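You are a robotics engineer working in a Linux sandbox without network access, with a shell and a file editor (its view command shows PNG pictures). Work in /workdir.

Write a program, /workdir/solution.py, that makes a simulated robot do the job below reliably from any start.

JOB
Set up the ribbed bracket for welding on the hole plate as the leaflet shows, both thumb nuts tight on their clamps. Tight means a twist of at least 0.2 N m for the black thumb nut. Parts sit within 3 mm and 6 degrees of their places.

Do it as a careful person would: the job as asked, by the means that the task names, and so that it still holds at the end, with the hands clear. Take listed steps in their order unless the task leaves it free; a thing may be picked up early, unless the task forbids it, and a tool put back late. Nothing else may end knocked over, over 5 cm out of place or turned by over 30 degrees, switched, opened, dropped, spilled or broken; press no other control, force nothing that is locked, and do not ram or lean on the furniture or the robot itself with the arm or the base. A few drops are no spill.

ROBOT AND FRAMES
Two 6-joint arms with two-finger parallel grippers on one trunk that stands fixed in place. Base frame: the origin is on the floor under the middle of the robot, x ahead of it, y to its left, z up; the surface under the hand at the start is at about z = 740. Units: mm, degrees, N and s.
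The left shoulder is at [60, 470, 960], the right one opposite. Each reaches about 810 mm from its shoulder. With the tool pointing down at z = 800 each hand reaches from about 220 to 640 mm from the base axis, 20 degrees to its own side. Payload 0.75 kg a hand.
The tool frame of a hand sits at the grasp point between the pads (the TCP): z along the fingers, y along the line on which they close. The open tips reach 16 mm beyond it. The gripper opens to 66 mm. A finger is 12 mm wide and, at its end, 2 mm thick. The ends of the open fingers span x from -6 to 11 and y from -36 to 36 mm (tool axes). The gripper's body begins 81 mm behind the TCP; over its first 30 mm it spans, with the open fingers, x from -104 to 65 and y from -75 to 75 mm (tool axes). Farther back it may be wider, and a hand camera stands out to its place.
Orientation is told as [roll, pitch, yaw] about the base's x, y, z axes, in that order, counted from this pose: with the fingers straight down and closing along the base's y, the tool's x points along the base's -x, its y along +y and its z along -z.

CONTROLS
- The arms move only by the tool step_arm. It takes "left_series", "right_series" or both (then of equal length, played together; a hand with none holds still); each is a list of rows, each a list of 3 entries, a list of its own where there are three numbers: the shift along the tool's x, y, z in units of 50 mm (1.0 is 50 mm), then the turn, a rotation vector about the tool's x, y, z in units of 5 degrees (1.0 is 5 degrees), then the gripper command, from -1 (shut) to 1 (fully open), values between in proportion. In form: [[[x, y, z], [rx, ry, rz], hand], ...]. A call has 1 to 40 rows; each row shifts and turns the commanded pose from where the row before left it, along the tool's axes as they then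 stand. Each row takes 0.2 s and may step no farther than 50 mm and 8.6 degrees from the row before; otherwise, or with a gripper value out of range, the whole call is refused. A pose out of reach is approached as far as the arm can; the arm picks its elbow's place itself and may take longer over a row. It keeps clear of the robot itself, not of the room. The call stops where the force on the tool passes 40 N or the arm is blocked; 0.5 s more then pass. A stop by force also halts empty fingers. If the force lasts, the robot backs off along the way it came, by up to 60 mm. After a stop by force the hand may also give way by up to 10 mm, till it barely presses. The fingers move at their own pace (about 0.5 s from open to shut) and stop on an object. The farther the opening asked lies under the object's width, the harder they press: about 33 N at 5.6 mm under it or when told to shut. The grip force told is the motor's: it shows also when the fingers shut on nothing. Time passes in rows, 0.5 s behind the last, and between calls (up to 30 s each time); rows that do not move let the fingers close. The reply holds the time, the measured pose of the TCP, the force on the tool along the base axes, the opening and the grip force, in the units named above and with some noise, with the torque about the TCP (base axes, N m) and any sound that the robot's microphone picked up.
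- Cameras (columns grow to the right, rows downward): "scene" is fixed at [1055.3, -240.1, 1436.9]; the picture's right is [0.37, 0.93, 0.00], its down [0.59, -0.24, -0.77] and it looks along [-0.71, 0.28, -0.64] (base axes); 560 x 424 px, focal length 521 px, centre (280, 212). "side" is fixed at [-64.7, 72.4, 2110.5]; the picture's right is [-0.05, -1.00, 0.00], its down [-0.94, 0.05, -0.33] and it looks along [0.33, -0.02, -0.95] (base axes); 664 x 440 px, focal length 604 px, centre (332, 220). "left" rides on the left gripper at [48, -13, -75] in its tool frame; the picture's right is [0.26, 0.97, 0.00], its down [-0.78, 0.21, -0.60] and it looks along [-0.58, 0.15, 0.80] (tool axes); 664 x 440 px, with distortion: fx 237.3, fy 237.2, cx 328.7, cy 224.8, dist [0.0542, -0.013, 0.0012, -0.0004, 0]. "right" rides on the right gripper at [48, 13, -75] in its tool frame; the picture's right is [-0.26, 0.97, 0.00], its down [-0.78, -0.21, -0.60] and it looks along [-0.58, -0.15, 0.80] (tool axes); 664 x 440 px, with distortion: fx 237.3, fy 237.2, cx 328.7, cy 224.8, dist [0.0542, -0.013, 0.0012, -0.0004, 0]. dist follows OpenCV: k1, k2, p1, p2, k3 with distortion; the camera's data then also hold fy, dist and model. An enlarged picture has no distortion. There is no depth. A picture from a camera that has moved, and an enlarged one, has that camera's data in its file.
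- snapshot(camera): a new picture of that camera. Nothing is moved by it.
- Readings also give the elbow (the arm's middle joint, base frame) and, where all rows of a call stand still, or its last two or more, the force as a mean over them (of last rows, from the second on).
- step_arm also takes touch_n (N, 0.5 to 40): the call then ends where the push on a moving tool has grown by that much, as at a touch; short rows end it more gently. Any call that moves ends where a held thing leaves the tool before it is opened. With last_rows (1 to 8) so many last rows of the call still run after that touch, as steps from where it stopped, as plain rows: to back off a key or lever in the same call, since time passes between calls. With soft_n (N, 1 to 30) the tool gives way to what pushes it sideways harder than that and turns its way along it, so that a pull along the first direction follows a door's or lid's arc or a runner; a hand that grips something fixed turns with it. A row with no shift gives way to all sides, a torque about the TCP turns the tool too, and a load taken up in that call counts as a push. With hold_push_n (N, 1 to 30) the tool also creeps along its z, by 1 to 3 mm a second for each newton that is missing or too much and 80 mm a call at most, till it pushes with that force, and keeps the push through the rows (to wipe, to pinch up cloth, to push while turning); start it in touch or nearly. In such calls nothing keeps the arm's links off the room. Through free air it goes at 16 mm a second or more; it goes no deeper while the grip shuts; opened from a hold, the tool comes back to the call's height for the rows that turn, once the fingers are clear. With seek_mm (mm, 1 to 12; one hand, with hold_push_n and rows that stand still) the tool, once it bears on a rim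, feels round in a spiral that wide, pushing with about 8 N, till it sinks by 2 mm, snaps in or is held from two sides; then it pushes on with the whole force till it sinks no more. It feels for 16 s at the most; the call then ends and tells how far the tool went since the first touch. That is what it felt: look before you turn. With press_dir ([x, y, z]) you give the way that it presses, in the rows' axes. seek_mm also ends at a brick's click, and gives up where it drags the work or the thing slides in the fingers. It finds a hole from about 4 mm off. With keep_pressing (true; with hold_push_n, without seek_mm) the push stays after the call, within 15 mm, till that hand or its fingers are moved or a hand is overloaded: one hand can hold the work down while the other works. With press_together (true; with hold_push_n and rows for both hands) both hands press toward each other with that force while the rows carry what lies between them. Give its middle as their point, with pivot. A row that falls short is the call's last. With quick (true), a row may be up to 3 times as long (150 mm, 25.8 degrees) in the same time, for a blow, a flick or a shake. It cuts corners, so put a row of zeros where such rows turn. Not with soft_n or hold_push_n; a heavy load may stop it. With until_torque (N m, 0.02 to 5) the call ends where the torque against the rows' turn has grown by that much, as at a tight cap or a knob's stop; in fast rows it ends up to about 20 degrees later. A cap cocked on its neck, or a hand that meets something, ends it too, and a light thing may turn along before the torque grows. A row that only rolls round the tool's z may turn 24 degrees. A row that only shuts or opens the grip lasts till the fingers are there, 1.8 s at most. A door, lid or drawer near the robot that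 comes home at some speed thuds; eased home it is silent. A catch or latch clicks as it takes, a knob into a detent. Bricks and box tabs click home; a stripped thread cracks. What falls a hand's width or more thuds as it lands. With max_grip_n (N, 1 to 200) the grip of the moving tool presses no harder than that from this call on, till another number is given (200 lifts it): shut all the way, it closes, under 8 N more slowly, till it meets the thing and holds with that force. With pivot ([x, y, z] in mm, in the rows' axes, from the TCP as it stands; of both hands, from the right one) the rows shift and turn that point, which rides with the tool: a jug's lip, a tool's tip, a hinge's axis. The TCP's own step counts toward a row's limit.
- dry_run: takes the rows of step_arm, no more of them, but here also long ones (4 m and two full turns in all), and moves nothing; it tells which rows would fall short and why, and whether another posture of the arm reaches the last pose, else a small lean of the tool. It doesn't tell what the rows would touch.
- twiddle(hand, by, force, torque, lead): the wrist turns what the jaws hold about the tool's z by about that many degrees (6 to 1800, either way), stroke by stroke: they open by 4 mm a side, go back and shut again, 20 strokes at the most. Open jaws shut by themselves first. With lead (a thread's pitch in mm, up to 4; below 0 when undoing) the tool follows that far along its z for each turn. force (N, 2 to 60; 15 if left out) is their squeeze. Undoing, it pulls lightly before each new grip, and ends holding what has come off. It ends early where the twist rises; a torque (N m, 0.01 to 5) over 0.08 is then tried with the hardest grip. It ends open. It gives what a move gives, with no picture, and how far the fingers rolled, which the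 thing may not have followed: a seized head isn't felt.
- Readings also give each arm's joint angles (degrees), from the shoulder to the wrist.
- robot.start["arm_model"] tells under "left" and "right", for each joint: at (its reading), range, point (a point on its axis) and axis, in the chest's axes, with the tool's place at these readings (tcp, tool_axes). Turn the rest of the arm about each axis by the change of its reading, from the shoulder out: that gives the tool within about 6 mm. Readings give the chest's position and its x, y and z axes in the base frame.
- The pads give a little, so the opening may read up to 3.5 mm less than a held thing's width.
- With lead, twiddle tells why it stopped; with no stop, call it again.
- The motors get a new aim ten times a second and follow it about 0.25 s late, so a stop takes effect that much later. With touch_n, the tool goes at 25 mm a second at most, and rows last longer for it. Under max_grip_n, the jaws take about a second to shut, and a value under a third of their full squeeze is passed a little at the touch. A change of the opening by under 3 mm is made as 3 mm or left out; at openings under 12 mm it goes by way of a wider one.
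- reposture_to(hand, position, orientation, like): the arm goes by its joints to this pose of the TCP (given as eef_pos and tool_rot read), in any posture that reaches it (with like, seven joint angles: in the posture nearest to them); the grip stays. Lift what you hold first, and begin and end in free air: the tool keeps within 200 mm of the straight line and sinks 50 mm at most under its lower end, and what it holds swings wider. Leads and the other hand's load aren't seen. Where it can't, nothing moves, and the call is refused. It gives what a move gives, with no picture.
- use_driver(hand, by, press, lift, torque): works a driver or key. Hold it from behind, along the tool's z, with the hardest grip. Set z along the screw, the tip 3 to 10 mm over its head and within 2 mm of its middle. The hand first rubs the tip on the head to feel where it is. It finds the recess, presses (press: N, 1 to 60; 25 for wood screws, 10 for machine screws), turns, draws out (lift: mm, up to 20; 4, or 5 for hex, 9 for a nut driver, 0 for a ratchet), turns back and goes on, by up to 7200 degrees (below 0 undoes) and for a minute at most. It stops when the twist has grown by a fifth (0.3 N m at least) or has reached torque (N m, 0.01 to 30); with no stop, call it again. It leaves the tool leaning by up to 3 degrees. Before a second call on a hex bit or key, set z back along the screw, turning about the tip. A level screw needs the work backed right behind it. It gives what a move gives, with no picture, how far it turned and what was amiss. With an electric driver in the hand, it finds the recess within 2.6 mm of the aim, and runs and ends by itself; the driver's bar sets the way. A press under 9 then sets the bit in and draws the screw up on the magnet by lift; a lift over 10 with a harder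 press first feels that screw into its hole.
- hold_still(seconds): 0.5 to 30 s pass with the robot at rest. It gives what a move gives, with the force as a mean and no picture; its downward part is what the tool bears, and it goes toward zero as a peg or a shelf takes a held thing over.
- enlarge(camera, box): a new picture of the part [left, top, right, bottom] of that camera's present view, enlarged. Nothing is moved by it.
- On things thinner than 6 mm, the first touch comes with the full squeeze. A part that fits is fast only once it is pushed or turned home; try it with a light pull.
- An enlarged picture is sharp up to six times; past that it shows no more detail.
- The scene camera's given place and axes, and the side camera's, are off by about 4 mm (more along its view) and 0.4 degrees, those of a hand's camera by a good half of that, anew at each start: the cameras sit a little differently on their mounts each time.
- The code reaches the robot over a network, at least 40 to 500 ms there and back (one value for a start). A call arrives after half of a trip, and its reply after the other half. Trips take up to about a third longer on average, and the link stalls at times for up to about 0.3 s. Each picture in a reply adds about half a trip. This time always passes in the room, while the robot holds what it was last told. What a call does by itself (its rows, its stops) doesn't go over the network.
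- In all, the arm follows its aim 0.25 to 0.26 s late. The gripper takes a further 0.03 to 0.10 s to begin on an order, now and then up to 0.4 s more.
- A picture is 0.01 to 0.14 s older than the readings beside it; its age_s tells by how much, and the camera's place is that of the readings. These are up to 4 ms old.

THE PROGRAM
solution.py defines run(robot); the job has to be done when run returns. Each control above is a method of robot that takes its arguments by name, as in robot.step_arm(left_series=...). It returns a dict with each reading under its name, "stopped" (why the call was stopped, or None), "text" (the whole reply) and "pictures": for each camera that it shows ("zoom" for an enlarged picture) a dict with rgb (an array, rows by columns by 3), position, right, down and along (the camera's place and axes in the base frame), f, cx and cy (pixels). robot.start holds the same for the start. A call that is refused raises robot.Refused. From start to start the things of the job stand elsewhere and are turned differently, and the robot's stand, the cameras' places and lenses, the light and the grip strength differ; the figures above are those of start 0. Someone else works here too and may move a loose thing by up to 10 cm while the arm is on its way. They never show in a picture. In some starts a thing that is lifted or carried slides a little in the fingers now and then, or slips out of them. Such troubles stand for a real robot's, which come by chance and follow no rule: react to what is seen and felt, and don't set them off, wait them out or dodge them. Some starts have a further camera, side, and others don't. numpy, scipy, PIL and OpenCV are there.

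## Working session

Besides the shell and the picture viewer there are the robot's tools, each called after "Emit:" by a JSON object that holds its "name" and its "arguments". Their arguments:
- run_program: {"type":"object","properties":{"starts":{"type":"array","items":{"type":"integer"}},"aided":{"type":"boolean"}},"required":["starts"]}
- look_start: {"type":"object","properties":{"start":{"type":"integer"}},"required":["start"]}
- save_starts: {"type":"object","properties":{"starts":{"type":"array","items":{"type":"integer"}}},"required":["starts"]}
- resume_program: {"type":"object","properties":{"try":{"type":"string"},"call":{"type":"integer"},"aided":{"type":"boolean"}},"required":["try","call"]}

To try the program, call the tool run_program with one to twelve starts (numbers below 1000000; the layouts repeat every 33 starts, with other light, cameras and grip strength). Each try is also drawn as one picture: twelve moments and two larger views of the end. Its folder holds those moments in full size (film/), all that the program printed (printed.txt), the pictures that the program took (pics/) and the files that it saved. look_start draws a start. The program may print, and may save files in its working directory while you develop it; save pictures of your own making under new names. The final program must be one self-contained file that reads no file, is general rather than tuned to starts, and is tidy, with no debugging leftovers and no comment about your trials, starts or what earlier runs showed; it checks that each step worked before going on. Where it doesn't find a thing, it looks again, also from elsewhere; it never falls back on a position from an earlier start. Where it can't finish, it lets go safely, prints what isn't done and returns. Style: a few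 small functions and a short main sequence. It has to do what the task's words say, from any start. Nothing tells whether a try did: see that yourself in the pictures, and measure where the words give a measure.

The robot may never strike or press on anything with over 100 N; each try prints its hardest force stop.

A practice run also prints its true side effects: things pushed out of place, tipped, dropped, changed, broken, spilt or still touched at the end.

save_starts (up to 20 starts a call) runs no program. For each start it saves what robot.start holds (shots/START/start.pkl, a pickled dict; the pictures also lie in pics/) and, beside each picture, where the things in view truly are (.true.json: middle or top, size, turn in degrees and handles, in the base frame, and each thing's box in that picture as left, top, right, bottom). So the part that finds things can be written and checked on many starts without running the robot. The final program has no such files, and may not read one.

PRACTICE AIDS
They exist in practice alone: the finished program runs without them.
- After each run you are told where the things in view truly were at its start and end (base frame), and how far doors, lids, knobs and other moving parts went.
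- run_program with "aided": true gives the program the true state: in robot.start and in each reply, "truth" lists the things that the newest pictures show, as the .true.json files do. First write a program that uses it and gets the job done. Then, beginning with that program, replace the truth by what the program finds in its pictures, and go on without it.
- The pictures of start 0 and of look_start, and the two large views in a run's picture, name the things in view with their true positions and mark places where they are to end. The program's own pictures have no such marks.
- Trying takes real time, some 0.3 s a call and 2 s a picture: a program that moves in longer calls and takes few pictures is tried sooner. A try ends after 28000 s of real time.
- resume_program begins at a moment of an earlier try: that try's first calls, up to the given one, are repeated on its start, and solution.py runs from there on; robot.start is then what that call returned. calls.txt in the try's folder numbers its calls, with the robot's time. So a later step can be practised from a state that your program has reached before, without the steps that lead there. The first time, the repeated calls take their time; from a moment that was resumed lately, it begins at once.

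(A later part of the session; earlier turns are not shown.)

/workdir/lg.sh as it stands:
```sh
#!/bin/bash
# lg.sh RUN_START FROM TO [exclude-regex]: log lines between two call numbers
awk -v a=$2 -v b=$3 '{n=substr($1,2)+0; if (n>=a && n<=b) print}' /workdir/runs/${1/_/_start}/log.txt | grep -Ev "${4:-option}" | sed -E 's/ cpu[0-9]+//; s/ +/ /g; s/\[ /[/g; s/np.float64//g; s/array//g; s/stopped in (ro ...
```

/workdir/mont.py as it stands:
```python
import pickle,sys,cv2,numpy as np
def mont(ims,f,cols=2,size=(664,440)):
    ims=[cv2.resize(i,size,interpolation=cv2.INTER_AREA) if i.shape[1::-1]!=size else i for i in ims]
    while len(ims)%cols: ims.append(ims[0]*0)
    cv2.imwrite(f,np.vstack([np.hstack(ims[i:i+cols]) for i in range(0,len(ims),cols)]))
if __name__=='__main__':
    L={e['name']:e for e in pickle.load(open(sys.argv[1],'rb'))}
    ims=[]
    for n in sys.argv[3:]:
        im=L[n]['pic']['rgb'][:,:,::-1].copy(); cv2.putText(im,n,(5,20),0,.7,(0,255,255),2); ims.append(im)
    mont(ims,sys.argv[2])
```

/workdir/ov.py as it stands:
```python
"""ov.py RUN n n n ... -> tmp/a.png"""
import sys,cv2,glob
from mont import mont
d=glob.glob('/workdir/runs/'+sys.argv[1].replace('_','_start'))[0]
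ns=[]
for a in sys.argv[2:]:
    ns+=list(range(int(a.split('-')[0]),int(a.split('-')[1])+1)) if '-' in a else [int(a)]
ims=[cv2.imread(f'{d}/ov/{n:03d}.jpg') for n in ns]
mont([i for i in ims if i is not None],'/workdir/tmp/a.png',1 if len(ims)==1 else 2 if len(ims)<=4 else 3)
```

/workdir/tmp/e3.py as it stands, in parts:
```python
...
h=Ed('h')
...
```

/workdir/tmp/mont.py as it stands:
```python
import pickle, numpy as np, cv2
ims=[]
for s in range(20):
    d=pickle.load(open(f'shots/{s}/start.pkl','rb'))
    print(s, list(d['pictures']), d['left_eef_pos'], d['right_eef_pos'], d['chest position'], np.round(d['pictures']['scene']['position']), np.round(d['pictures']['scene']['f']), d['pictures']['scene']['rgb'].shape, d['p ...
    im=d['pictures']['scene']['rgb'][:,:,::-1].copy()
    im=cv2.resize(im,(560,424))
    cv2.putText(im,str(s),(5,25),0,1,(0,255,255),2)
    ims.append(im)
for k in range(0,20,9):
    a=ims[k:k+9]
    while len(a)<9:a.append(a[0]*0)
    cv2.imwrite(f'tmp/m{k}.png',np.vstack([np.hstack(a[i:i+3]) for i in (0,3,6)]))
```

```bash
cd /workdir; cat > tmp/st.py <<'E'
import sys,glob,re,collections
import numpy as np
runs=[f for r in sys.argv[1:] for f in sorted(glob.glob(f'runs/{r}_start*/log.txt'))]
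mis=collections.Counter(); tries=collections.defaultdict(list); slides=collections.defaultdict(list)
for f in runs:
    name=f.split('/')[1].replace('_start','_'); cur=None; n=0; held=[]
    for l in open(f):
        m=re.match(r'\[(\d+) \S+ \S+\] (.*)',l)
        if not m: continue
        c,t=int(m[1]),m[2]
        if t.startswith('MISHAP'): mis[re.sub(r' *<.*','',t[7:]).strip()[:70]]+=1
        if t.startswith('leg') and t.endswith('fit'):
            cur=[name,c,[]]; tries[re.match(r'leg (.*?) [\d.]+ fit',t)[1]].append(cur)
        if t.startswith('inserted') and cur: cur[2].append(t.split()[-3:-1])
        m=re.match(r'held (.*?) #\d+ score (\S+) n\d+ \[(.*)\]',t)
        if m: held.append((float(m[2])-.04*len(held),m[1],np.array(m[3].split(),float)))
        elif held:
            s,k,v=max(held,key=lambda h:h[0]); held=[]
            if np.linalg.norm(v[:3])>2.5 or np.linalg.norm(v[3:])>4: slides[k].append((name,c,round(v[2],1),round(np.linalg.norm(v[3:]),1)))
print(len(runs),'runs')
for k,v in mis.most_common(): print(v,k)
for k,v in tries.items():
    print(k,len(v),collections.Counter(len(x[2]) for x in v))
    for x in v:
        if len(x[2])>2: print('   ',x[0],x[1],' '.join('/'.join(a) for a in x[2]))
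for k,v in slides.items(): print(k,' '.join(f'{a}@{b}:{c}/{d}' for a,b,c,d in v))
E
python3 tmp/st.py 025 026 029
```

```text
27 runs
10 no hand can take the top plate
8 the weld boss is not where it was seen
7 no hand can take the thumb nut
6 the rib does not sit in its place
6 the web is not where it was seen
5 the thumb nut is not where it was seen
5 no hand can take the strap clamp
5 no hand can take the foot plate
5 the copper plate is not where it was seen
4 the strap clamp is not where it was seen
4 no hand can take the weld boss
3 the strap clamp slipped out of the fingers
2 the fingers missed the weld boss
2 the fingers missed the strap clamp
2 the right arm was stopped: stopped in row 6 (right hand): the force on
2 the top plate slipped out of the fingers
2 the strap clamp does not go in
2 the copper plate slipped out of the fingers
2 a weld boss is not to be found
2 no hand can take the copper plate
1 the rib slipped out of the fingers
1 the top plate is not where it was seen
1 the right arm was stopped: stopped in row 8 (right hand): the force on
1 the right arm was stopped: stopped in row 2 (right hand): the force on
1 the left arm cannot reach there
1 the thumb nut slipped out of the fingers
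1 the right arm was stopped: stopped in row 5 (right hand): the force on
1 the foot plate is not where it was seen
1 the web does not go in
1 the web cannot be brought to its place
1 the weld boss slipped out of the fingers
locating pin 53 Counter({0: 43, 1: 7, 2: 2, 4: 1})
    025_16 64 3.14/23.85 3.48/24.24 5.05/24.82 8.06/25.17
copper plate 26 Counter({0: 25, 1: 1})
foot plate 24 Counter({0: 18, 1: 2, 2: 2, 3: 1, 4: 1})
    025_15 155 1.09/5.75 1.13/5.65 1.22/5.61
    026_8 199 1.31/5.79 1.23/5.51 1.48/6.12 1.36/5.05
strap clamp 50 Counter({0: 44, 1: 3, 6: 2, 2: 1})
    029_23 187 3.61/19.99 3.98/20.22 4.34/20.36 3.61/20.20 6.25/20.19 9.63/20.29
    029_23 252 3.00/20.06 4.89/20.16 5.99/20.22 8.36/20.30 9.25/20.32 9.24/20.40
thumb nut 47 Counter({0: 47})
web 24 Counter({1: 18, 2: 4, 5: 1, 6: 1})
    026_8 590 2.15/4.13 2.33/3.12 2.62/4.28 1.46/3.32 0.66/1.50
    029_20 466 1.65/2.96 2.13/2.84 6.36/5.15 11.92/8.60 5.09/7.04 10.76/12.12
rib 98 Counter({0: 86, 1: 9, 3: 1, 4: 1, 6: 1})
    025_15 528 5.26/26.57 6.35/26.79 1.27/1.08
    025_2 650 4.02/25.43 3.67/29.53 6.98/55.46 1.87/2.71
    026_7 446 2.28/25.99 0.84/2.61 0.89/2.79 0.42/2.70 1.00/2.67 2.25/3.16
top plate 22 Counter({1: 19, 0: 2, 2: 1})
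weld boss 39 Counter({1: 33, 2: 6})
rib 025_1@328:5.7/0.7 025_1@341:12.2/1.7 025_1@416:-2.8/1.2 025_1@467:4.9/1.0 025_1@505:5.6/0.9 025_1@543:5.5/0.6 025_14@691:4.1/0.3 025_2@544:4.3/0.9 025_2@582:4.8/0.9 025_2@673:3.4/3.0 026_1@644:15.9/1.0 026_1@685:15.9/0.4 026_1@724:3.8/0.8 026_10@434:4.4/1.0 026_10@465:4.0/0.2 026_14@654:4.4/0.4 026_14@684:3.4/0.9 026_14@736:2.8/0.8 026_4@646:2.6/0.5 026_4@684:5.2/0.6 026_5@523:-2.6/4.4 026_7@535:-1.0/1.0 026_7@537:-2.9/1.0 029_25@526:2.5/0.9 029_25@563:3.7/1.0 029_25@643:-14.0/5.2 029_25@645:-1.3/3.5 029_27@507:5.3/1.4 029_27@552:5.8/1.3 029_27@590:7.9/0.3 029_27@623:4.7/1.0
locating pin 025_16@77:0.4/4.1 025_16@79:0.4/4.2 025_16@83:0.7/8.0 025_16@90:0.7/5.4 025_16@97:0.9/10.7 025_16@106:0.6/5.4 026_6@92:0.9/4.3 026_6@94:0.9/4.3 026_8@99:1.1/9.9
strap clamp 025_16@223:1.9/4.1 026_6@209:2.5/3.4 026_8@285:2.0/5.8 026_8@288:-2.6/5.0
thumb nut 025_2@67:0.1/0.9 026_1@85:-1.4/10.0 026_11@102:-1.0/9.5
foot plate 026_14@180:-2.7/2.1 026_8@233:2.5/1.1 029_22@210:2.5/0.7 029_22@218:2.6/0.9
weld boss 026_6@598:-6.3/0.2
copper plate 026_8@155:-2.7/1.3 029_28@246:-5.9/7.5
web 029_20@498:-1.5/6.6 029_20@511:0.9/7.8 029_20@544:3.8/9.4
```

```bash
cd /workdir; W=150 ./lg.sh 029_23 180 250 "option|held.*#[0-9]*[13579] " | head -120
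```

```text
[180 t427] close strap clamp #63 score 0.67 n250 [-0.8 -1.34 -2.87 -7.8 4.65 -0.01]
[182 t430] close strap clamp #64 score 0.72 n190 [-0.08 0.06 0.3 -1.06 -1.29 -0.26]
[182 t430] settle left 3 7.36 [-0.23 0.08 -29.08 -1.52 -1.25 -0.56]
[183 t432] settle left 2 0.37 [-0.59 -0.06 0.59 -0.04 -0.21 -0.01]
[183 t432] settle left 3 9.88 [-0.59 -0.06 -14.79 -0.04 -0.21 -0.01]
[184 t434] settle left 2 0.94 [-0.63 -0.32 -1.44 0.19 0.03 0.02]
[185 t436] gripped left 23.60 24 [0.53 0.44 1.02 -0.23 0.05 0.03]
[187 t438] held strap clamp #66 score 0.62 n162 [-0.28 0.55 -0.29 -1.14 -0.55 -0.51]
[187 t438] leg strap clamp 1.24 fit
[189 t445] register left #67 score 0.72 n415 [0.65 0.72 0.4 0.22 -0.12 -0.1 ]
[189 t445] held strap clamp #68 score 0.68 n156 [-0.11 -0.08 -0.25 -0.27 0.06 0.35]
[189 t445] settle left 3 3.72 [-0.93 -0.65 -8.9 0.6 -0.24 -0.65]
[190 t448] settle left 2 0.53 [0.45 0.36 0.94 0.09 0.12 -0.02]
[191 t448] register left #70 score 0.70 n442 [-0.04 -0.17 -0.13 0.07 -0.04 -0. ]
[191 t448] held strap clamp #72 score 0.70 n157 [-0.11 0.14 -0.12 -0.99 0.01 0.42]
[191 t448] settle left 3 0.37 [0.38 0.09 0.54 0.31 0.16 -0.04]
[192 t451] sink strap clamp 0.00 14.11 19.86 [1.86 -2.41 -0.13 -0.83 -0.65 0.08]
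[193 t453] sink strap clamp 0.00 10.86 19.95 [2.03 -2.48 -0.17 -1.02 -0.47 0.28]
[194 t453] register left #73 score 0.74 n409 [0.26 0.08 0.17 0.04 -0.06 -0.01]
[194 t453] held strap clamp #74 score 0.66 n153 [-0.04 -0.16 -0.08 0.16 0.08 0.19]
[194 t453] inserted strap clamp 3.61 19.99 0.00
[197 t457] register left #76 score 0.71 n411 [-0.29 -0.07 -0.25 0.04 0.02 0.01]
[197 t457] held strap clamp #78 score 0.68 n159 [-0.1 0.25 -0.07 -1.4 0.02 0.45]
[197 t457] settle left 3 1.82 [-1.01 1.01 -1.55 1.09 0.39 -0.16]
[198 t459] settle left 2 1.64 [-0.21 -0.6 4.01 0.17 0.08 0.19]
[199 t460] settle left 1 1.01 [-0.47 0.95 0.9 0.08 0. 0.09]
[201 t463] settle left 0 0.78 [0.44 -0.64 0.7 0.02 0.1 -0.22]
[202 t463] register left #79 score 0.70 n439 [0.13 -0.25 0.74 -0. -0.06 0.05]
[202 t463] held strap clamp #80 score 0.68 n156 [-0.13 -0.05 -0.28 -0.33 0.01 0.32]
[202 t463] settle left 3 1.00 [0.65 -0.72 1.56 -0.38 0.04 -0.14]
[203 t465] settle left 2 2.32 [-0.74 2.31 -3.38 0.2 0.18 0.12]
[205 t468] settle left 1 2.46 [-0.95 2.4 -4.53 0.29 0.01 0.01]
[207 t471] settle left 0 2.37 [-1.27 2.12 -5.39 0.21 0.19 0.01]
[208 t473] sink strap clamp 0.00 19.67 19.05 [-0.43 -0.33 -0.06 -0.37 0.17 0.08]
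[209 t475] sink strap clamp 0.00 9.67 19.21 [0.97 -1.86 -0.14 -0.88 -0.4 -0.11]
[210 t477] sink strap clamp 0.00 8.21 19.12 [1.71 -2.98 -0.2 -1.19 -0.72 -0.13]
[211 t477] register left #82 score 0.72 n406 [0.2 0.28 -0.27 0.05 -0.04 -0.06]
[211 t477] held strap clamp #84 score 0.66 n156 [-0.05 -0.07 -0.02 -0.24 0.06 0.33]
[211 t477] inserted strap clamp 3.98 20.22 0.00
[213 t480] register left #85 score 0.71 n432 [-0.17 -0.09 -0.13 0.02 -0.01 0.01]
[213 t480] held strap clamp #86 score 0.67 n157 [-0.08 0.02 -0.08 -0.56 0.01 0.35]
[213 t480] settle left 3 0.49 [-0.37 -0.15 0.88 0.45 0.44 0.09]
[214 t480] register left #88 score 0.71 n434 [-0.06 0.01 -0.22 0.03 -0. 0.01]
[214 t480] held strap clamp #90 score 0.68 n156 [-0.12 0.04 -0. -0.68 -0.01 0.37]
[214 t480] settle left 3 0.51 [-0.38 -0.1 0.59 0.29 0.47 0.1 ]
[215 t483] sink strap clamp 0.00 13.62 19.90 [1.16 -1.55 -0.1 -0.61 -0.55 0.2 ]
[216 t485] sink strap clamp 0.00 8.62 19.93 [1.88 -2.22 -0.18 -1.09 -0.61 0.23]
[217 t487] sink strap clamp 0.00 6.93 19.89 [2.42 -3.12 -0.23 -1.4 -0.68 0.36]
[218 t487] register left #91 score 0.73 n405 [-0.11 0.02 0.08 0.04 -0. 0.01]
[218 t487] held strap clamp #92 score 0.65 n156 [-0.1 -0.09 -0.11 -0.19 0.05 0.3 ]
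[218 t487] inserted strap clamp 4.34 20.36 0.00
[220 t490] register left #94 score 0.71 n432 [0.02 0.26 -0.02 0.05 -0. -0.03]
[220 t490] held strap clamp #96 score 0.67 n156 [-0.11 0.11 -0.16 -1.14 0.02 0.44]
[220 t490] settle left 3 1.21 [-0.81 -1.01 0. 0.62 0.28 -0.11]
[221 t493] settle left 2 2.03 [-0.32 -2.13 3.9 -0.2 -0.2 0.03]
[222 t494] settle left 1 0.78 [-0.14 -0.37 1.84 -0.17 -0.11 -0.04]
[223 t494] register left #97 score 0.69 n450 [0.09 -0.13 -0.03 0.02 -0.01 -0.01]
[223 t494] held strap clamp #98 score 0.68 n157 [-0.12 0.06 -0.12 -0.68 0. 0.4 ]
[223 t494] settle left 3 0.76 [-0.03 -0.57 1.84 -0.08 -0.11 -0.1 ]
[224 t497] sink strap clamp 0.00 12.37 19.88 [1.07 -1.5 -0.12 -0.74 -0.37 0.29]
[225 t499] sink strap clamp 0.00 7.37 20.03 [2.08 -2.93 -0.19 -1.16 -0.78 0.31]
[226 t501] sink strap clamp 0.00 5.03 19.99 [2.3 -3.23 -0.18 -1.14 -0.86 -0.03]
[227 t501] register left #100 score 0.73 n396 [0.19 0.11 0.23 0.03 0. -0.07]
[227 t501] held strap clamp #102 score 0.65 n157 [-0.11 -0.05 -0.14 -0.42 0.08 0.33]
[227 t501] inserted strap clamp 3.61 20.20 0.00
[231 t506] register left #103 score 0.73 n438 [-0.18 -0.06 0.08 0. -0.01 0.05]
[231 t506] held strap clamp #104 score 0.65 n155 [-0.09 -0.03 -0.11 -0.45 0.04 0.31]
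[231 t506] settle left 3 2.22 [1.7 -1.56 4.28 -0.12 0.19 0.26]
[232 t509] settle left 2 1.96 [1.4 -1.56 4.28 -0.12 0.11 0.1 ]
[233 t510] settle left 1 1.41 [0.95 -1.14 2.08 -0.21 0.03 0.02]
[234 t512] settle left 0 1.58 [1.02 -1.24 1.7 -0.31 -0.14 -0.1 ]
[235 t512] register left #106 score 0.73 n440 [-0.13 0.11 0.11 0.05 0. 0.04]
[235 t512] held strap clamp #108 score 0.68 n158 [-0.12 0.16 -0.17 -1.19 0.05 0.45]
[235 t512] settle left 3 1.49 [0.98 -1.18 1.71 -0.2 -0.12 -0.11]
[236 t514] settle left 2 0.43 [0.27 0.34 -0.4 -0. -0.04 -0.07]
[237 t516] sink strap clamp 0.00 14.69 19.83 [0.28 -0.3 -0.04 -0.27 0.23 0.03]
[238 t518] sink strap clamp 0.00 9.69 19.79 [1.7 -2.44 -0.11 -0.7 -0.1 0.21]
[239 t520] sink strap clamp 0.00 4.69 19.67 [2.71 -4.37 -0.25 -1.54 -0.76 0.42]
[240 t522] sink strap clamp 0.00 2.67 19.70 [2.85 -4.67 -0.23 -1.43 -0.59 0.35]
[241 t522] register left #109 score 0.73 n394 [0.06 -0.07 -0.03 0.02 -0.03 -0.03]
[241 t522] held strap clamp #110 score 0.67 n154 [-0.04 -0.17 0.14 0.33 0.06 0.18]
[241 t522] inserted strap clamp 6.25 20.19 0.00
[244 t527] register left #112 score 0.70 n430 [0.04 -0.35 0.19 -0.02 -0.02 -0.01]
[244 t527] held strap clamp #114 score 0.67 n157 [-0.09 0.09 -0.23 -0.87 0.11 0.41]
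[244 t527] settle left 3 0.80 [-0.62 -0.43 0.15 0.4 0.05 -0.23]
[245 t527] register left #115 score 0.70 n433 [0.09 -0.12 0.25 0. -0.02 -0.01]
[245 t527] held strap clamp #116 score 0.66 n156 [-0.11 -0.01 -0.21 -0.57 0.01 0.36]
[245 t527] settle left 3 0.81 [-0.54 -0.56 0.37 0.59 0.1 -0.26]
[246 t530] sink strap clamp 0.00 14.06 19.58 [1.88 -2.26 -0.06 -0.39 -0.02 0.18]
[247 t532] sink strap clamp 0.00 9.06 19.42 [2.79 -3.23 -0.16 -0.97 -0.07 0.19]
[248 t535] sink strap clamp 0.00 4.06 19.32 [3.79 -4.57 -0.23 -1.41 -0.49 0.5 ]
[249 t537] sink strap clamp 0.00 0.32 19.35 [4.44 -5.51 -0.27 -1.64 -0.83 0.57]
[250 t537] register left #118 score 0.76 n364 [0.18 0.37 -0.21 0.05 -0.04 -0.02]
[250 t537] held strap clamp #120 score 0.66 n152 [-0.05 -0.2 0.09 0.27 0.06 0.25]
[250 t537] inserted strap clamp 9.63 20.29 0.00
[250 t537] CAUGHT the strap clamp does not go in
[250 t537] MISHAP the strap clamp does not go in 
```

```bash
cd /workdir; python3 ov.py 029_23 70 72 74 84; W=150 ./lg.sh 029_23 251 400 "option|held|settle|register" | head -70
```

```text
[252 t541] leg strap clamp 1.27 fit
[267 t562] sink strap clamp 0.00 15.46 20.02 [0.16 -1.09 -0.06 -0.37 -0.18 -0.12]
[268 t564] sink strap clamp 0.00 11.02 19.89 [1.31 -2.41 -0.11 -0.68 -0.34 -0.03]
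[269 t564] inserted strap clamp 3.00 20.06 0.00
[274 t572] sink strap clamp 0.00 15.53 19.39 [0.55 -1.04 -0.04 -0.26 -0.06 0.21]
[275 t574] sink strap clamp 0.00 10.53 19.32 [1.85 -2.55 -0.13 -0.77 -0.39 0.27]
[276 t576] sink strap clamp 0.00 8.32 19.15 [2.59 -3.34 -0.19 -1.16 -0.53 0.15]
[277 t576] inserted strap clamp 4.89 20.16 0.00
[284 t587] sink strap clamp 0.00 14.56 19.76 [0.64 -1.73 -0.06 -0.37 -0.2 0.1 ]
[285 t589] sink strap clamp 0.00 9.56 19.74 [2.23 -3.56 -0.16 -0.99 -0.68 0.15]
[286 t591] sink strap clamp 0.00 6.74 19.82 [2.48 -4.17 -0.2 -1.21 -0.85 0.23]
[287 t591] inserted strap clamp 5.99 20.22 0.00
[295 t603] sink strap clamp 0.00 15.90 19.87 [0.84 -2.41 -0.08 -0.49 -0.08 -0.12]
[296 t605] sink strap clamp 0.00 10.90 19.74 [1.13 -2.84 -0.08 -0.52 -0.18 0.12]
[297 t607] sink strap clamp 0.00 5.90 19.71 [3. -4.85 -0.2 -1.23 -0.65 0.07]
[298 t609] sink strap clamp 0.00 4.71 19.75 [3.75 -5.49 -0.24 -1.46 -0.99 0.24]
[299 t609] inserted strap clamp 8.36 20.30 0.00
[309 t624] sink strap clamp 0.00 14.15 19.81 [1.05 -2.63 -0.1 -0.59 -0.08 -0.01]
[310 t626] sink strap clamp 0.00 9.15 19.76 [2.6 -4.26 -0.22 -1.34 -0.65 0.27]
[311 t629] sink strap clamp 0.00 4.15 19.58 [2.9 -4.83 -0.23 -1.4 -0.47 0.09]
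[312 t631] sink strap clamp 0.00 2.58 19.71 [3.96 -6.17 -0.27 -1.64 -0.72 0.33]
[313 t631] inserted strap clamp 9.25 20.32 0.00
[320 t642] sink strap clamp 0.00 13.89 19.68 [1.83 -1.75 -0.08 -0.49 -0.29 0.21]
[321 t644] sink strap clamp 0.00 8.89 19.74 [2.81 -3.22 -0.19 -1.19 -0.26 0.47]
[322 t646] sink strap clamp 0.00 3.89 19.61 [4.11 -5.15 -0.28 -1.7 -0.75 0.43]
[323 t648] sink strap clamp 0.00 0.61 19.59 [4.28 -5.33 -0.31 -1.89 -0.73 0.33]
[324 t648] inserted strap clamp 9.24 20.40 0.00
[324 t648] CAUGHT the strap clamp does not go in
[324 t648] MISHAP the strap clamp does not go in 
[334 t668] plan strap clamp 0.40 ('right', 'fit', ([6. , 0. , 15.5]), 24, 2, 10)
[337 t677] close strap clamp #175 score 0.47 n243 [0.21 0.92 -5.91 15.18 -1.23 -0.78]
[337 t677] close strap clamp #176 score 0.48 n239 [0.14 0.26 -4.46 14.32 -0.45 -0.1 ]
[337 t677] MISHAP the strap clamp is not where it was seen 
[345 t693] plan strap clamp 1.48 ('right', 'fit', ([6. , 0. , 15.5]), 24, 2, 10)
[347 t702] close strap clamp #177 score 0.74 n260 [0.01 0.05 -1.02 -0.18 0.35 -0.04]
[350 t708] gripped right 23.60 24 [0.34 -0.61 -0.12 -0.1 -0.05 -0.02]
[352 t711] leg strap clamp 0.18 fit
[358 t725] sink strap clamp 0.00 13.92 13.85 [-0.57 0.15 0. 0.03 0.12 0.2 ]
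[359 t727] sink strap clamp 0.00 3.92 4.76 [0.67 1.13 0. 0.14 -0.08 0. ]
[360 t729] sink strap clamp 0.00 -3.00 -0.12 [-0.07 0.68 0.01 0.25 -0.27 -0.1 ]
[365 t735] confirm strap clamp #187 score 0.80 n208 [0.13 0.77 0.37 -0.64 0.07 -0.03]
[365 t735] confirmed strap clamp [0.87 0.65] 
[365 t735] CHECKPOINT strap clamp call 365
[365 t735] plan strap clamp 0.48 ('left', 'fit', ([6. , 0. , 15.5]), 24, 12, 0)
[368 t745] close strap clamp #188 score 0.70 n257 [-0.39 -0.19 -0.04 0.23 -0.82 0.2 ]
[373 t754] gripped left 23.60 24 [-1.07 1.08 0.08 0.11 0.05 -0.02]
[375 t756] leg strap clamp 0.00 fit
[382 t769] sink strap clamp 0.00 14.05 14.08 [-0.9 -0.22 0. -0.1 -0.07 -0.23]
[383 t771] sink strap clamp 0.00 4.05 3.82 [-0.88 -0.28 -0. 0.09 0.15 -0.29]
[384 t773] sink strap clamp 0.00 -3.00 0.36 [-0.68 -0.75 0.01 -0.25 -0.12 -0.24]
[389 t778] confirm strap clamp #198 score 0.74 n253 [-0.21 -0.75 0.96 0.88 -0.02 -0.15]
[389 t778] confirmed strap clamp [0.94 1.34] 
[389 t778] CHECKPOINT thumb nut call 389
[389 t778] plan thumb nut 0.20 ('right', 'fit', ([0., 0., 11.]), 27.4, 10, 10)
[392 t790] close thumb nut #199 score 0.65 n193 [0.1 -0.27 -1.18 -0.21 0.05 0. ]
[392 t790] collar thumb nut 0.36 0.13
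[395 t796] gripped right 26.80 27.40 [0.15 -0.11 -1.55 0.15 0.17 0.13]
[397 t799] leg thumb nut 0.11 fit
```

View /workdir/tmp/a.png

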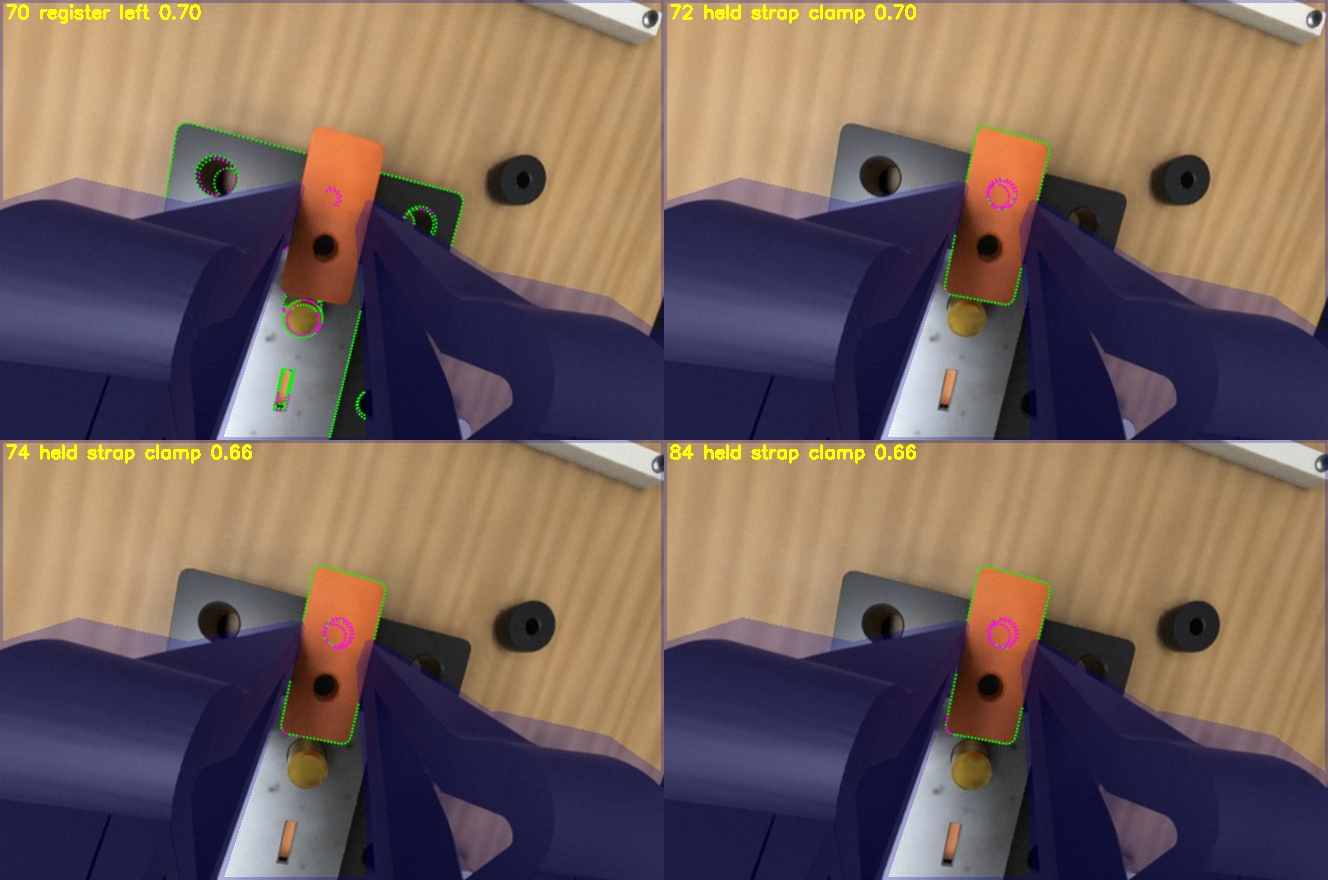

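```bash
cd /workdir; W=150 ./lg.sh 025_16 60 125 "option|held.*#[0-9]*[13579] |register" | head -70; echo; W=150 ./lg.sh 026_8 588 640 "option|held|register|settle" | head -40
```

```text
[60 t150] settle left 2 0.25 [-0.13 0.18 -0.98 -0.07 0.12 0. ]
[60 t150] settle left 3 15.64 [-0.13 0.18 -23.45 -0.07 0.12 0. ]
[61 t151] settle left 2 0.86 [-0.32 0.07 -1.26 -0.1 0.26 -0.06]
[62 t152] gripped left 15.00 16 [0. -0.08 -0.02 0.14 -0.06 -0.04]
[64 t154] held locating pin #18 score 0.91 n119 [-0.25 0.01 -0.2 -0.33 -0.17 0.12]
[64 t154] leg locating pin 1.46 fit
[66 t160] held locating pin #20 score 0.83 n117 [-0.28 0.51 0. -0.09 0.17 -0.02]
[66 t160] settle left 3 3.31 [0.85 -0.62 -8.24 0.12 0.12 0. ]
[67 t162] settle left 2 1.56 [-0.63 1.57 -0.88 0.41 0.4 -0.01]
[68 t163] settle left 1 0.49 [0.37 -0.29 -0.4 -0.23 -0.09 -0.06]
[69 t163] held locating pin #24 score 0.86 n118 [-0.25 0.53 -0.02 -0.09 0.19 -0. ]
[69 t163] settle left 3 0.53 [0.46 -0.24 -0.23 -0.2 -0.17 0. ]
[70 t166] sink locating pin 0.00 20.22 22.88 [0.07 -0.88 -0.01 -0.15 -0.04 -0. ]
[71 t167] sink locating pin 0.00 15.22 22.75 [0.83 -1.79 -0.02 -0.36 -0.25 -0. ]
[72 t169] sink locating pin 0.00 13.75 22.61 [1.74 -2.73 -0.04 -0.64 -0.39 -0. ]
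[73 t169] held locating pin #26 score 0.84 n120 [-0.19 0.31 0.5 2.86 2.57 -0. ]
[73 t169] inserted locating pin 3.14 23.85 0.00
[77 t173] held locating pin #30 score 0.82 n120 [-0.01 0.16 0.37 3.13 2.82 -0.05]
[77 t173] settle left 3 1.30 [-0.76 1.65 1.52 -0.12 -0.27 0. ]
[78 t175] settle left 2 0.98 [-0.82 1.05 -0.15 -0.01 0.05 0.08]
[79 t175] held locating pin #32 score 0.83 n116 [-0.09 0.2 0.42 3.1 2.77 -0.01]
[79 t175] settle left 3 1.08 [-0.91 1.21 -0.16 -0.05 0.02 0. ]
[80 t176] settle left 2 0.41 [-0.49 0.3 0.53 -0.12 -0.05 0. ]
[81 t178] sink locating pin 0.00 17.36 23.21 [1.03 -1.5 -0.03 -0.43 -0.4 -0. ]
[82 t179] sink locating pin 0.00 12.36 23.37 [2.42 -2.85 -0.07 -0.92 -0.76 -0. ]
[83 t179] held locating pin #36 score 0.82 n118 [0.33 -0.18 0.72 5.87 5.46 -0.05]
[83 t179] inserted locating pin 3.48 24.24 0.00
[85 t181] held locating pin #38 score 0.81 n118 [-0.25 0.11 0.14 0.05 -0.06 -0.03]
[85 t181] settle left 3 0.71 [0.84 -0.45 0.03 0.01 -0.06 0. ]
[86 t181] held locating pin #42 score 0.82 n119 [-0.15 0.09 0.1 0.06 0.03 0.01]
[86 t181] settle left 3 0.66 [0.71 -0.37 0. 0. -0.16 0. ]
[87 t184] sink locating pin 0.00 18.34 23.60 [-0.31 -1.09 -0.04 -0.6 -0.24 -0. ]
[88 t186] sink locating pin 0.00 13.34 23.67 [1.47 -2.94 -0.07 -1.01 -0.53 -0. ]
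[89 t187] sink locating pin 0.00 10.67 23.56 [1.94 -3.35 -0.1 -1.22 -0.75 -0. ]
[90 t187] held locating pin #44 score 0.74 n124 [0.08 -0.23 0.73 3.73 3.88 -0. ]
[90 t187] inserted locating pin 5.05 24.82 0.00
[92 t190] held locating pin #48 score 0.71 n122 [0.17 -0.27 0.12 0.9 0.95 0.03]
[92 t190] settle left 3 0.71 [0.23 0.26 0.96 -0.56 -0.84 0. ]
[93 t190] held locating pin #50 score 0.73 n122 [0.02 -0.08 0.17 0.65 0.78 0.02]
[93 t190] settle left 3 0.94 [0.55 0.51 0.98 -0.43 -0.86 0. ]
[94 t192] sink locating pin 0.00 17.59 23.21 [-0.22 -1.05 -0.05 -0.7 -0.13 0. ]
[95 t194] sink locating pin 0.00 12.59 23.40 [1.71 -3. -0.1 -1. -0.74 -0. ]
[96 t196] sink locating pin 0.00 8.40 23.24 [2.77 -4.61 -0.14 -1.25 -1.08 -0. ]
[97 t196] held locating pin #54 score 0.69 n128 [1.45 -1.41 0.89 7.65 7.54 0.02]
[97 t196] inserted locating pin 8.06 25.17 0.00
[97 t196] CAUGHT the left arm cannot reach there
[97 t196] MISHAP the left arm cannot reach there <[83, 466, 1] y-116.0 t0> <[3, -79, 25] y78.0 t8>
[99 t199] leg locating pin 2.58 fit
[101 t202] held locating pin #56 score 0.80 n127 [-0.07 -0.14 0.01 0.19 0.23 0.04]
[101 t202] settle left 3 3.67 [-1.05 -1.42 -9.12 -0.34 0.08 -0. ]
[102 t204] settle left 2 0.67 [0.19 0.81 -0.59 0.12 0.03 -0.04]
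[103 t204] held locating pin #60 score 0.80 n124 [0.17 -0.17 -0.02 0.27 0.28 0.07]
[103 t204] settle left 3 0.64 [-0.11 0.85 -0.86 0.04 0.07 -0. ]
[104 t206] sink locating pin 0.00 20.87 22.89 [0.18 -0.88 -0.04 -0.02 -0.37 0. ]
[105 t208] sink locating pin 0.00 10.87 23.21 [3.27 -2.48 -0.14 -0.04 -1.22 0. ]
[106 t208] held locating pin #62 score 0.67 n119 [-0.03 0.22 -0.86 1.09 1.37 0.02]
[106 t208] inserted locating pin 4.30 24.00 0.00
[108 t210] held locating pin #66 score 0.78 n109 [0.01 -0.13 0.06 0.21 0.46 -0.02]
[108 t210] settle left 3 0.45 [0.06 0.59 0.91 0. -0.19 0. ]
[109 t210] held locating pin #68 score 0.78 n107 [-0.04 -0.15 0.06 0.27 0.39 -0.02]
[109 t210] settle left 3 0.46 [-0. 0.64 0.74 -0.11 -0.3 0. ]
[110 t213] sink locating pin 0.00 17.11 22.93 [0.05 -1.45 -0.04 0.38 -0.48 -0. ]
[111 t214] sink locating pin 0.00 12.11 22.76 [1.33 -2.19 -0.11 0.26 -1.01 -0. ]
[112 t214] held locating pin #72 score 0.79 n98 [0.23 -0.14 0.5 1.04 3.12 0.07]
[112 t214] inserted locating pin 2.54 23.20 0.00
[114 t216] held locating pin #74 score 0.75 n112 [-0.2 -0.12 0.01 0.22 0.41 -0.03]
[114 t216] settle left 3 0.82 [-0.25 -0.43 1.88 -0.36 -0.58 0. ]
[115 t216] held locating pin #78 score 0.74 n111 [-0.13 -0.11 0.05 0.23 0.65 -0.05]
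[115 t216] settle left 3 0.78 [-0.18 -0.48 1.8 -0.29 -0.54 0. ]
[116 t219] sink locating pin 0.00 15.54 16.34 [-0.63 -0.49 -0.02 -0.36 -0.06 -0. ]

[588 t1043] gripped left 3.30 4 [-0.39 0.71 -0.79 0.42 0.04 0.01]
[590 t1045] leg web 1.53 fit
[596 t1058] sink web 0.00 -1.91 3.70 [1.13 -0.48 -0.06 -0.49 -0.08 0.29]
[597 t1060] sink web 0.00 -5.30 3.73 [2.14 -0.36 -0.07 -0.59 -0.07 0.38]
[598 t1060] inserted web 2.15 4.13 0.00
[610 t1072] sink web 0.00 -0.03 3.13 [0.95 0.22 -0.03 -0.26 0.12 0.28]
[611 t1074] sink web 0.00 -5.03 2.81 [1.81 0.16 -0.06 -0.55 0.14 0.5 ]
[612 t1076] sink web 0.00 -8.19 2.73 [2.12 0.17 -0.08 -0.65 0.14 0.5 ]
[613 t1076] inserted web 2.33 3.12 0.00
[623 t1086] sink web 0.00 -3.00 4.09 [1.07 -1.16 -0.07 -0.56 -0.29 0.41]
[624 t1088] sink web 0.00 -8.00 3.95 [2.1 -1.23 -0.09 -0.75 -0.19 0.56]
[625 t1090] sink web 0.00 -9.05 3.92 [1.74 -1.13 -0.11 -0.95 -0.1 0.43]
[626 t1090] inserted web 2.62 4.28 0.00
[632 t1097] sink web 0.00 -1.70 2.97 [1.34 -0.58 -0.05 -0.39 -0.34 0.29]
[633 t1099] sink web 0.00 -6.70 2.83 [1.88 -0.66 -0.07 -0.59 -0.34 0.29]
[634 t1101] sink web 0.00 -11.70 2.92 [2.14 -0.73 -0.11 -0.89 -0.33 0.31]
[635 t1101] inserted web 1.46 3.32 0.00
```

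```bash
cd /workdir; grep -E "MISHAP|GAVE|SKIP|CAUGHT|Trace|Error|tow |end$|found|plan weld" runs/029_start26/log.txt | sed -E 's/ cpu[0-9]+//; s/ +/ /g; s/np.float64//g; s/array//g' | cut -c1-420; echo;  grep -E "MISHAP|found|plan weld" runs/029_start28/log.txt | head -5 | sed -E 's/ cpu[0-9]+//; s/ +/ /g; s/np.float64//g; s/array//g' | cut -c1-620
```

```text
[79 t165] found [('locating pin', [107.0, -21.0, -0.0]), ('locating pin', [-181.0, 201.0, 1.0]), ('copper plate', [-121.0, -341.0, -12.0]), ('foot plate', [-16.0, -310.0, -12.0]), ('strap clamp', [-207.0, -263.0, -14.0]), ('strap clamp', [-127.0, -183.0, -15.0]), ('thumb nut', [-198.0, -143.0, -16.0]), ('thumb nut', [-139.0, -123.0, -16.0]), ('web', [-20.0, 292.0, 10.0]), ('rib', [58.0, 225.0, 4.0]), ('rib', [57.0, 3
[79 t165] plan weld boss inf None
[79 t165] MISHAP no hand can take the weld boss 
[614 t1218] plan weld boss 17.17 ('left', 'set down', ([0., 0., 8.]), 22, 15, 15)
[634 t1255] plan weld boss 5.10 ('left', 'fit', ([ 0. , 0. , 11.5]), 22, 35, 55)
[655 t1285] plan weld boss 2.93 ('left', 'fit', ([0., 0., 8.]), 22, 25, 25)
[657 t1293] MISHAP the weld boss is not where it was seen 
[668 t1310] plan weld boss 7.20 ('left', 'fit', ([0., 0., 8.]), 22, 40, 60)
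[670 t1320] MISHAP the weld boss is not where it was seen 
[678 t1334] plan weld boss inf None
[678 t1334] MISHAP no hand can take the weld boss 
[734 t1442] found [('weld boss', [255.0, -217.0, -15.0])]
[734 t1442] plan weld boss 33.47 ('right', 'set down', ([0., 0., 6.]), 22, 50, 50)
[736 t1469] MISHAP the weld boss is not where it was seen 
[747 t1488] plan weld boss 28.32 ('right', 'set down', ([0., 0., 6.]), 22, 51, 40)
[752 t1502] MISHAP the weld boss is not where it was seen 
[766 t1522] plan weld boss inf None
[766 t1522] MISHAP no hand can take the weld boss 
[816 t1624] found [('weld boss', None)]
[816 t1624] MISHAP a weld boss is not to be found 
[864 t1737] found [('weld boss', [196.0, 313.0, -12.0])]
[864 t1737] plan weld boss 4.71 ('left', 'fit', ([ 0. , 0. , 11.5]), 22, 40, 40)
[887 t1781] end

[76 t180] found [('locating pin', [-87.0, 365.0, 1.0]), ('locating pin', [172.0, 390.0, 1.0]), ('copper plate', [-147.0, -214.0, -16.0]), ('foot plate', [-16.0, -310.0, -11.0]), ('strap clamp', [-168.0, 114.0, -9.0]), ('strap clamp', [111.0, 136.0, -14.0]), ('thumb nut', [70.0, -209.0, -16.0]), ('thumb nut', [-149.0, -40.0, -16.0]), ('web', [-19.0, 290.0, 10.0]), ('rib', [58.0, 225.0, 5.0]), ('rib', [58.0, 356.0, 4.0]), ('rib', [58.0, 268.0, 7.0]), ('rib', [58.0, 312.0, 6.0]), ('top plate', [131.0, -344.0, -11.0]), ('weld boss', [-72.0, 160.0, -13.0]), ('weld boss', [189.0, -48.0, -11.0])]
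[76 t180] plan weld boss inf None
[76 t180] MISHAP no hand can take the weld boss 
[133 t337] found [('locating pin', [-87.0, 365.0, 1.0]), ('locating pin', [172.0, 390.0, 1.0]), ('copper plate', [-147.0, -214.0, -16.0]), ('foot plate', [-16.0, -310.0, -11.0]), ('strap clamp', [-168.0, 114.0, -9.0]), ('strap clamp', [111.0, 136.0, -14.0]), ('thumb nut', [70.0, -209.0, -16.0]), ('thumb nut', [-149.0, -40.0, -16.0]), ('web', [-19.0, 290.0, 10.0]), ('rib', [58.0, 225.0, 5.0]), ('rib', [58.0, 356.0, 4.0]), ('rib', [58.0, 268.0, 7.0]), ('rib', [58.0, 312.0, 6.0]), ('top plate', [131.0, -344.0, -11.0]), ('weld boss', [-72.0, 160.0, -13.0]), ('weld boss', None)]
[133 t337] MISHAP a weld boss is not to be found 
```

```bash
cd /workdir; W=170 ./lg.sh 029_26 79 112 "option|settle|register" | head -30; W=170 ./lg.sh 029_26 610 760 "settle|register" | head -90; grep -E "found" runs/029_start26/log.txt | head -1 | cut -c400-; cat runs/029_start26/printed.txt | tail -40 | cut -c1-200; ls runs/029_start26 | head -50
```

```text
[79 t165] found [('locating pin', [107.0, -21.0, -0.0]), ('locating pin', [-181.0, 201.0, 1.0]), ('copper plate', [-121.0, -341.0, -12.0]), ('foot plate', [-16.0, -310.0,
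[79 t165] plan weld boss inf None
[79 t165] MISHAP no hand can take the weld boss 
[88 t212] CHECKPOINT locating pin call 88
[88 t212] plan locating pin 3.76 ('right', 'fit', ([0., 0., 40.]), 16, 40, 40)
[91 t226] close locating pin #17 score 0.91 n166 [0.37 -0.67 -0.27 -0.15 -0.13 0. ]
[95 t232] gripped right 14.80 16 [-0.03 1.12 1.01 0.3 0.19 -0.29]
[99 t236] held locating pin #18 score 0.92 n124 [-0.1 -0.1 0.09 -0.33 -0.09 0.06]
[99 t236] held locating pin #19 score 0.92 n124 [-0.1 -0.1 0.09 -0.33 -0.09 0.12]
[99 t236] leg locating pin 1.32 fit
[104 t244] held locating pin #21 score 0.92 n120 [0.07 -0.1 -0. -0.19 -0.1 0.03]
[104 t244] held locating pin #22 score 0.92 n119 [0.05 -0.1 0. -0.18 -0.12 0.05]
[106 t247] held locating pin #24 score 0.93 n120 [0.06 -0.26 0.04 -0.22 -0.05 0.07]
[106 t247] held locating pin #25 score 0.93 n119 [0.04 -0.28 0.05 -0.2 -0.07 -0.03]
[107 t249] sink locating pin 0.00 19.34 20.17 [0.1 0.08 -0. 0.02 0.07 -0. ]
[108 t250] sink locating pin 0.00 9.34 11.43 [-0.09 0.02 -0.01 0.16 -0.17 -0. ]
[109 t252] sink locating pin 0.00 -0.66 0.57 [0.01 -0.15 -0.01 0.07 -0.03 -0. ]
[610 t1213] held top plate #226 score 0.76 n450 [-0.04 -0.08 0.12 -0.81 0.16 -0.07]
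[610 t1213] held top plate #227 score 0.76 n448 [-0.04 -0.06 0.12 -0.82 0.19 -0.06]
[610 t1213] inserted top plate 0.25 0.93 0.00
[614 t1218] confirm top plate #229 score 0.81 n520 [-0.07 -0.44 -0.05 -0.25 0.04 0.02]
[614 t1218] confirmed top plate [0.48 0.4 ] 
[614 t1218] CHECKPOINT weld boss call 614
[614 t1218] plan weld boss 17.17 ('left', 'set down', ([0., 0., 8.]), 22, 15, 15)
[620 t1231] close weld boss #230 score 0.67 n200 [0.6 -0.66 -0.21 -0.13 0.98 -0.41]
[620 t1231] collar weld boss 0.66 0.37
[624 t1238] gripped left 20.40 22 [0.39 -0.42 0.19 -0.02 -0.16 -0.07]
[626 t1240] held weld boss #231 score 0.75 n152 [0.05 -0.07 0.08 0.25 -0.01 0.02]
[626 t1240] held weld boss #232 score 0.75 n152 [0.05 -0.07 0.08 0.25 -0.01 0.01]
[626 t1240] leg weld boss 16.48 set down
[634 t1255] plan weld boss 5.10 ('left', 'fit', ([0. , 0. , 11.5]), 22, 35, 55)
[636 t1258] close weld boss #233 score 0.68 n179 [-2.36 2.05 0.39 0.24 -0.01 -0.29]
[636 t1258] collar weld boss 0.38 0.09
[639 t1264] gripped left 20.60 22 [-0.01 -0.15 -0.54 -0.2 -0.33 0.01]
[641 t1266] held weld boss #234 score 0.79 n144 [0.01 -0.02 -0.24 0.14 -0.15 -0.01]
[641 t1266] held weld boss #235 score 0.79 n143 [0.01 -0.02 -0.26 0.14 -0.15 -0.02]
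[641 t1266] leg weld boss 2.54 fit
[643 t1271] held weld boss #237 score 0.78 n136 [0.2 -0.3 0.03 -0.22 -0.14 0.02]
[643 t1271] held weld boss #238 score 0.78 n136 [0.21 -0.33 0.02 -0.24 -0.15 0.04]
[647 t1275] held weld boss #240 score 0.77 n138 [0.28 -0.51 0.02 0.06 0.02 0.02]
[647 t1275] held weld boss #241 score 0.77 n137 [0.3 -0.57 0.01 0.07 0.03 0.04]
[648 t1278] sink weld boss 0.00 0.61 1.76 [-0.08 -0.06 0.04 0.15 0.61 0. ]
[649 t1279] sink weld boss 0.00 -3.00 -0.04 [0.48 -0.35 0. -0.13 0.53 0. ]
[650 t1279] held weld boss #243 score 0.79 n89 [0.15 -0.27 0.07 0. -0.05 0.02]
[650 t1279] held weld boss #244 score 0.43 n99 [0.32 -1.12 1.44 4.95 1.23 -0.06]
[650 t1279] inserted weld boss 0.52 0.19 0.00
[655 t1285] confirm weld boss #246 score 0.81 n182 [0.03 0.28 0.5 -0.08 -0.05 0. ]
[655 t1285] confirmed weld boss [0.29 0.52] 
[655 t1285] CHECKPOINT weld boss call 655
[655 t1285] plan weld boss 2.93 ('left', 'fit', ([0., 0., 8.]), 22, 25, 25)
[657 t1293] close weld boss #247 score 0.43 n219 [-0.11 -1.32 -8.78 0.03 -0.02 0. ]
[657 t1293] close weld boss #248 score 0.42 n215 [-0.1 -1.32 -8.77 0.02 -0.05 0. ]
[657 t1293] MISHAP the weld boss is not where it was seen 
[668 t1310] option weld boss 0.30 [197.67 312.25 -15.65] [0.68 -0.73 0.01]
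[668 t1310] option weld boss 0.29 [196.79 314.42 -8.11] [0.18 0.98 0.06]
[668 t1310] option weld boss 0.28 [195.18 313.48 -10.06] [-0.84 0.53 -0.07]
[668 t1310] option weld boss 0.26 [194.31 312.98 -6.04] [-0.97 -0.21 0.14]
[668 t1310] option weld boss 0 [0. 59. 70.58] [0. 0. 1.]
[668 t1310] option weld boss 0.32 [194.87 312.65 -9.62] [-0.98 0.13 -0.12]
[668 t1310] option weld boss 0.29 [195.08 313.39 -10.15] [-0.83 0.55 -0.06]
[668 t1310] option weld boss 0.28 [197.16 313.97 -8.61] [0.39 0.92 0.06]
[668 t1310] option weld boss 0.27 [194.97 312.77 -8.95] [-0.99 0.03 0.13]
[668 t1310] option weld boss 0.22 [88.97 204.9 -19.63] [-0. -0.01 1. ]
[668 t1310] option weld boss 0.20 [87.98 373.44 -5.87] [-0. 0. 1.]
[668 t1310] option weld boss 0.20 [88.04 373.38 -4.94] [0. -0. 1.]
[668 t1310] option weld boss 0.20 [74.48 198.58 -29.44] [-0.04 -0.99 0.14]
[668 t1310] option weld boss 0.18 [90.84 218.57 -12.36] [0. 0. 1.]
[668 t1310] option weld boss 0 [0. 59. 70.58] [0. 0. 1.]
[668 t1310] plan weld boss 7.20 ('left', 'fit', ([0., 0., 8.]), 22, 40, 60)
[670 t1320] close weld boss #249 score 0.27 n188 [9.19 -1.33 3.72 -0.49 -1.87 -0.56]
[670 t1320] close weld boss #250 score 0.30 n188 [9.88 -1.41 3.02 0.52 -1.57 -0.17]
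[670 t1320] MISHAP the weld boss is not where it was seen 
[678 t1334] option weld boss 0.27 [196.21 314.09 -7.8 ] [0.57 0.8 0.19]
[678 t1334] option weld boss 0.26 [197.45 312.69 -10.58] [0.8 -0.57 0.16]
[678 t1334] option weld boss 0 [0. 59. 70.58] [0. 0. 1.]
[678 t1334] option weld boss 0.29 [90.12 201.43 -24.4 ] [1. -0.03 0.04]
[678 t1334] option weld boss 0.27 [195.22 313.92 -10.19] [-0.44 0.89 -0.09]
[678 t1334] option weld boss 0.26 [197.72 312.53 -7.97] [0.67 0.73 0.15]
[678 t1334] option weld boss 0.24 [90.39 376.26 -11.4 ] [1. 0.01 0.03]
[678 t1334] option weld boss 0.23 [87.09 202.54 -27.03] [-0. 0. 1.]
[678 t1334] option weld boss 0.23 [87.26 202.49 -27. ] [-0. 0. 1.]
[678 t1334] option weld boss 0.22 [85.38 213.03 0.74] [-0. -0. 1.]
[678 t1334] option weld boss 0.22 [90.06 212. -14.5 ] [-0. 0.01 1. ]
[678 t1334] option weld boss 0.21 [89.92 211.96 -14.32] [0. 0.01 1. ]
[678 t1334] option weld boss 0 [0. 59. 70.58] [0. 0. 1.]
[678 t1334] plan weld boss inf None
[678 t1334] MISHAP no hand can take the weld boss 
[689 t1352] option weld boss 0.27 [91.1 201.38 -27.46] [1. -0.03 0.04]
[689 t1352] option weld boss 0.24 [197.49 314.53 -13.76] [-0.29 0.96 -0.05]
[689 t1352] option weld boss 0.23 [195.92 75.35 -13.41] [-0.59 -0.8 -0.12]
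[689 t1352] option weld boss 0.23 [209.25 83.91 -18.19] [-0.98 0.2 -0.04]
[689 t1352] option weld boss 0.22 [196.83 158.5 -16.16] [-0.12 0.98 -0.14]
[689 t1352] option weld boss 0.22 [196.69 158.47 -16.78] [-0.14 0.98 -0.13]
[689 t1352] option weld boss 0.21 [180.02 129.09 -20.5 ] [0.99 0.05 0.1 ]
[689 t1352] option weld boss 0.21 [187.01 75.88 -21.13] [1. 0.03 -0.05]
[689 t1352] option weld boss 0.20 [182.48 130.26 -22.88] [0.96 0.14 0.22]
[689 t1352] option weld boss 0.20 [177.42 110.8 -12.84] [-0.99 -0.05 -0.11]
[689 t1352] option weld boss 0.27 [91.03 201.51 -26.76] [1. -0.03 0.04]
[689 t1352] option weld boss 0.24 [188.41 158.27 -11.74] [-0.07 0.99 -0.12]
[689 t1352] option weld boss 0.22 [196.51 158.37 -16.99] [-0.13 0.98 -0.14]
[689 t1352] option weld boss 0.22 [86.45 201.38 -19.22] [-0. 0. 1.]
[689 t1352] option weld boss 0.21 [84.29 202.59 -21.73] [-0.02 0. 1. ]
[689 t1352] option weld boss 0.21 [86.96 207.21 -14.67] [-1. -0.05 -0.05]
[689 t1352] option weld boss 0.21 [180.18 129. -20.83] [0.99 0.06 0.1 ]
[689 t1352] option weld boss 0.17 [86.1 218.04 4.52] [-0. -0. 1.]
[734 t1442] option weld boss 0.29 [196.59 309.51 -14.66] [-0.44 -0.9 0.02]
[734 t1442] option weld boss 0.29 [195.08 310.88 -14.6 ] [-0.68 -0.73 -0.04]
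.0, 4.0]), ('rib', [57.0, 357.0, 5.0]), ('rib', [57.0, 269.0, 2.0]), ('rib', [57.0, 313.0, 5.0]), ('top plate', [74.0, -310.0, -11.0]), ('weld boss', [195.0, 314.0, -15.0]), ('weld boss', [72.0, 164.0, -20.0])]
calls.txt
film
film.png
log.txt
ov
pics
printed.txt
replies.pkl
solution.py
state_1033.8.pkl
state_1081.5.pkl
state_1122.6.pkl
state_1164.2.pkl
state_1217.8.pkl
state_1284.9.pkl
state_212.5.pkl
state_257.9.pkl
state_295.2.pkl
state_335.1.pkl
state_379.1.pkl
state_425.9.pkl
state_489.3.pkl
state_725.8.pkl
state_946.8.pkl
state_986.1.pkl
trace.pkl
```

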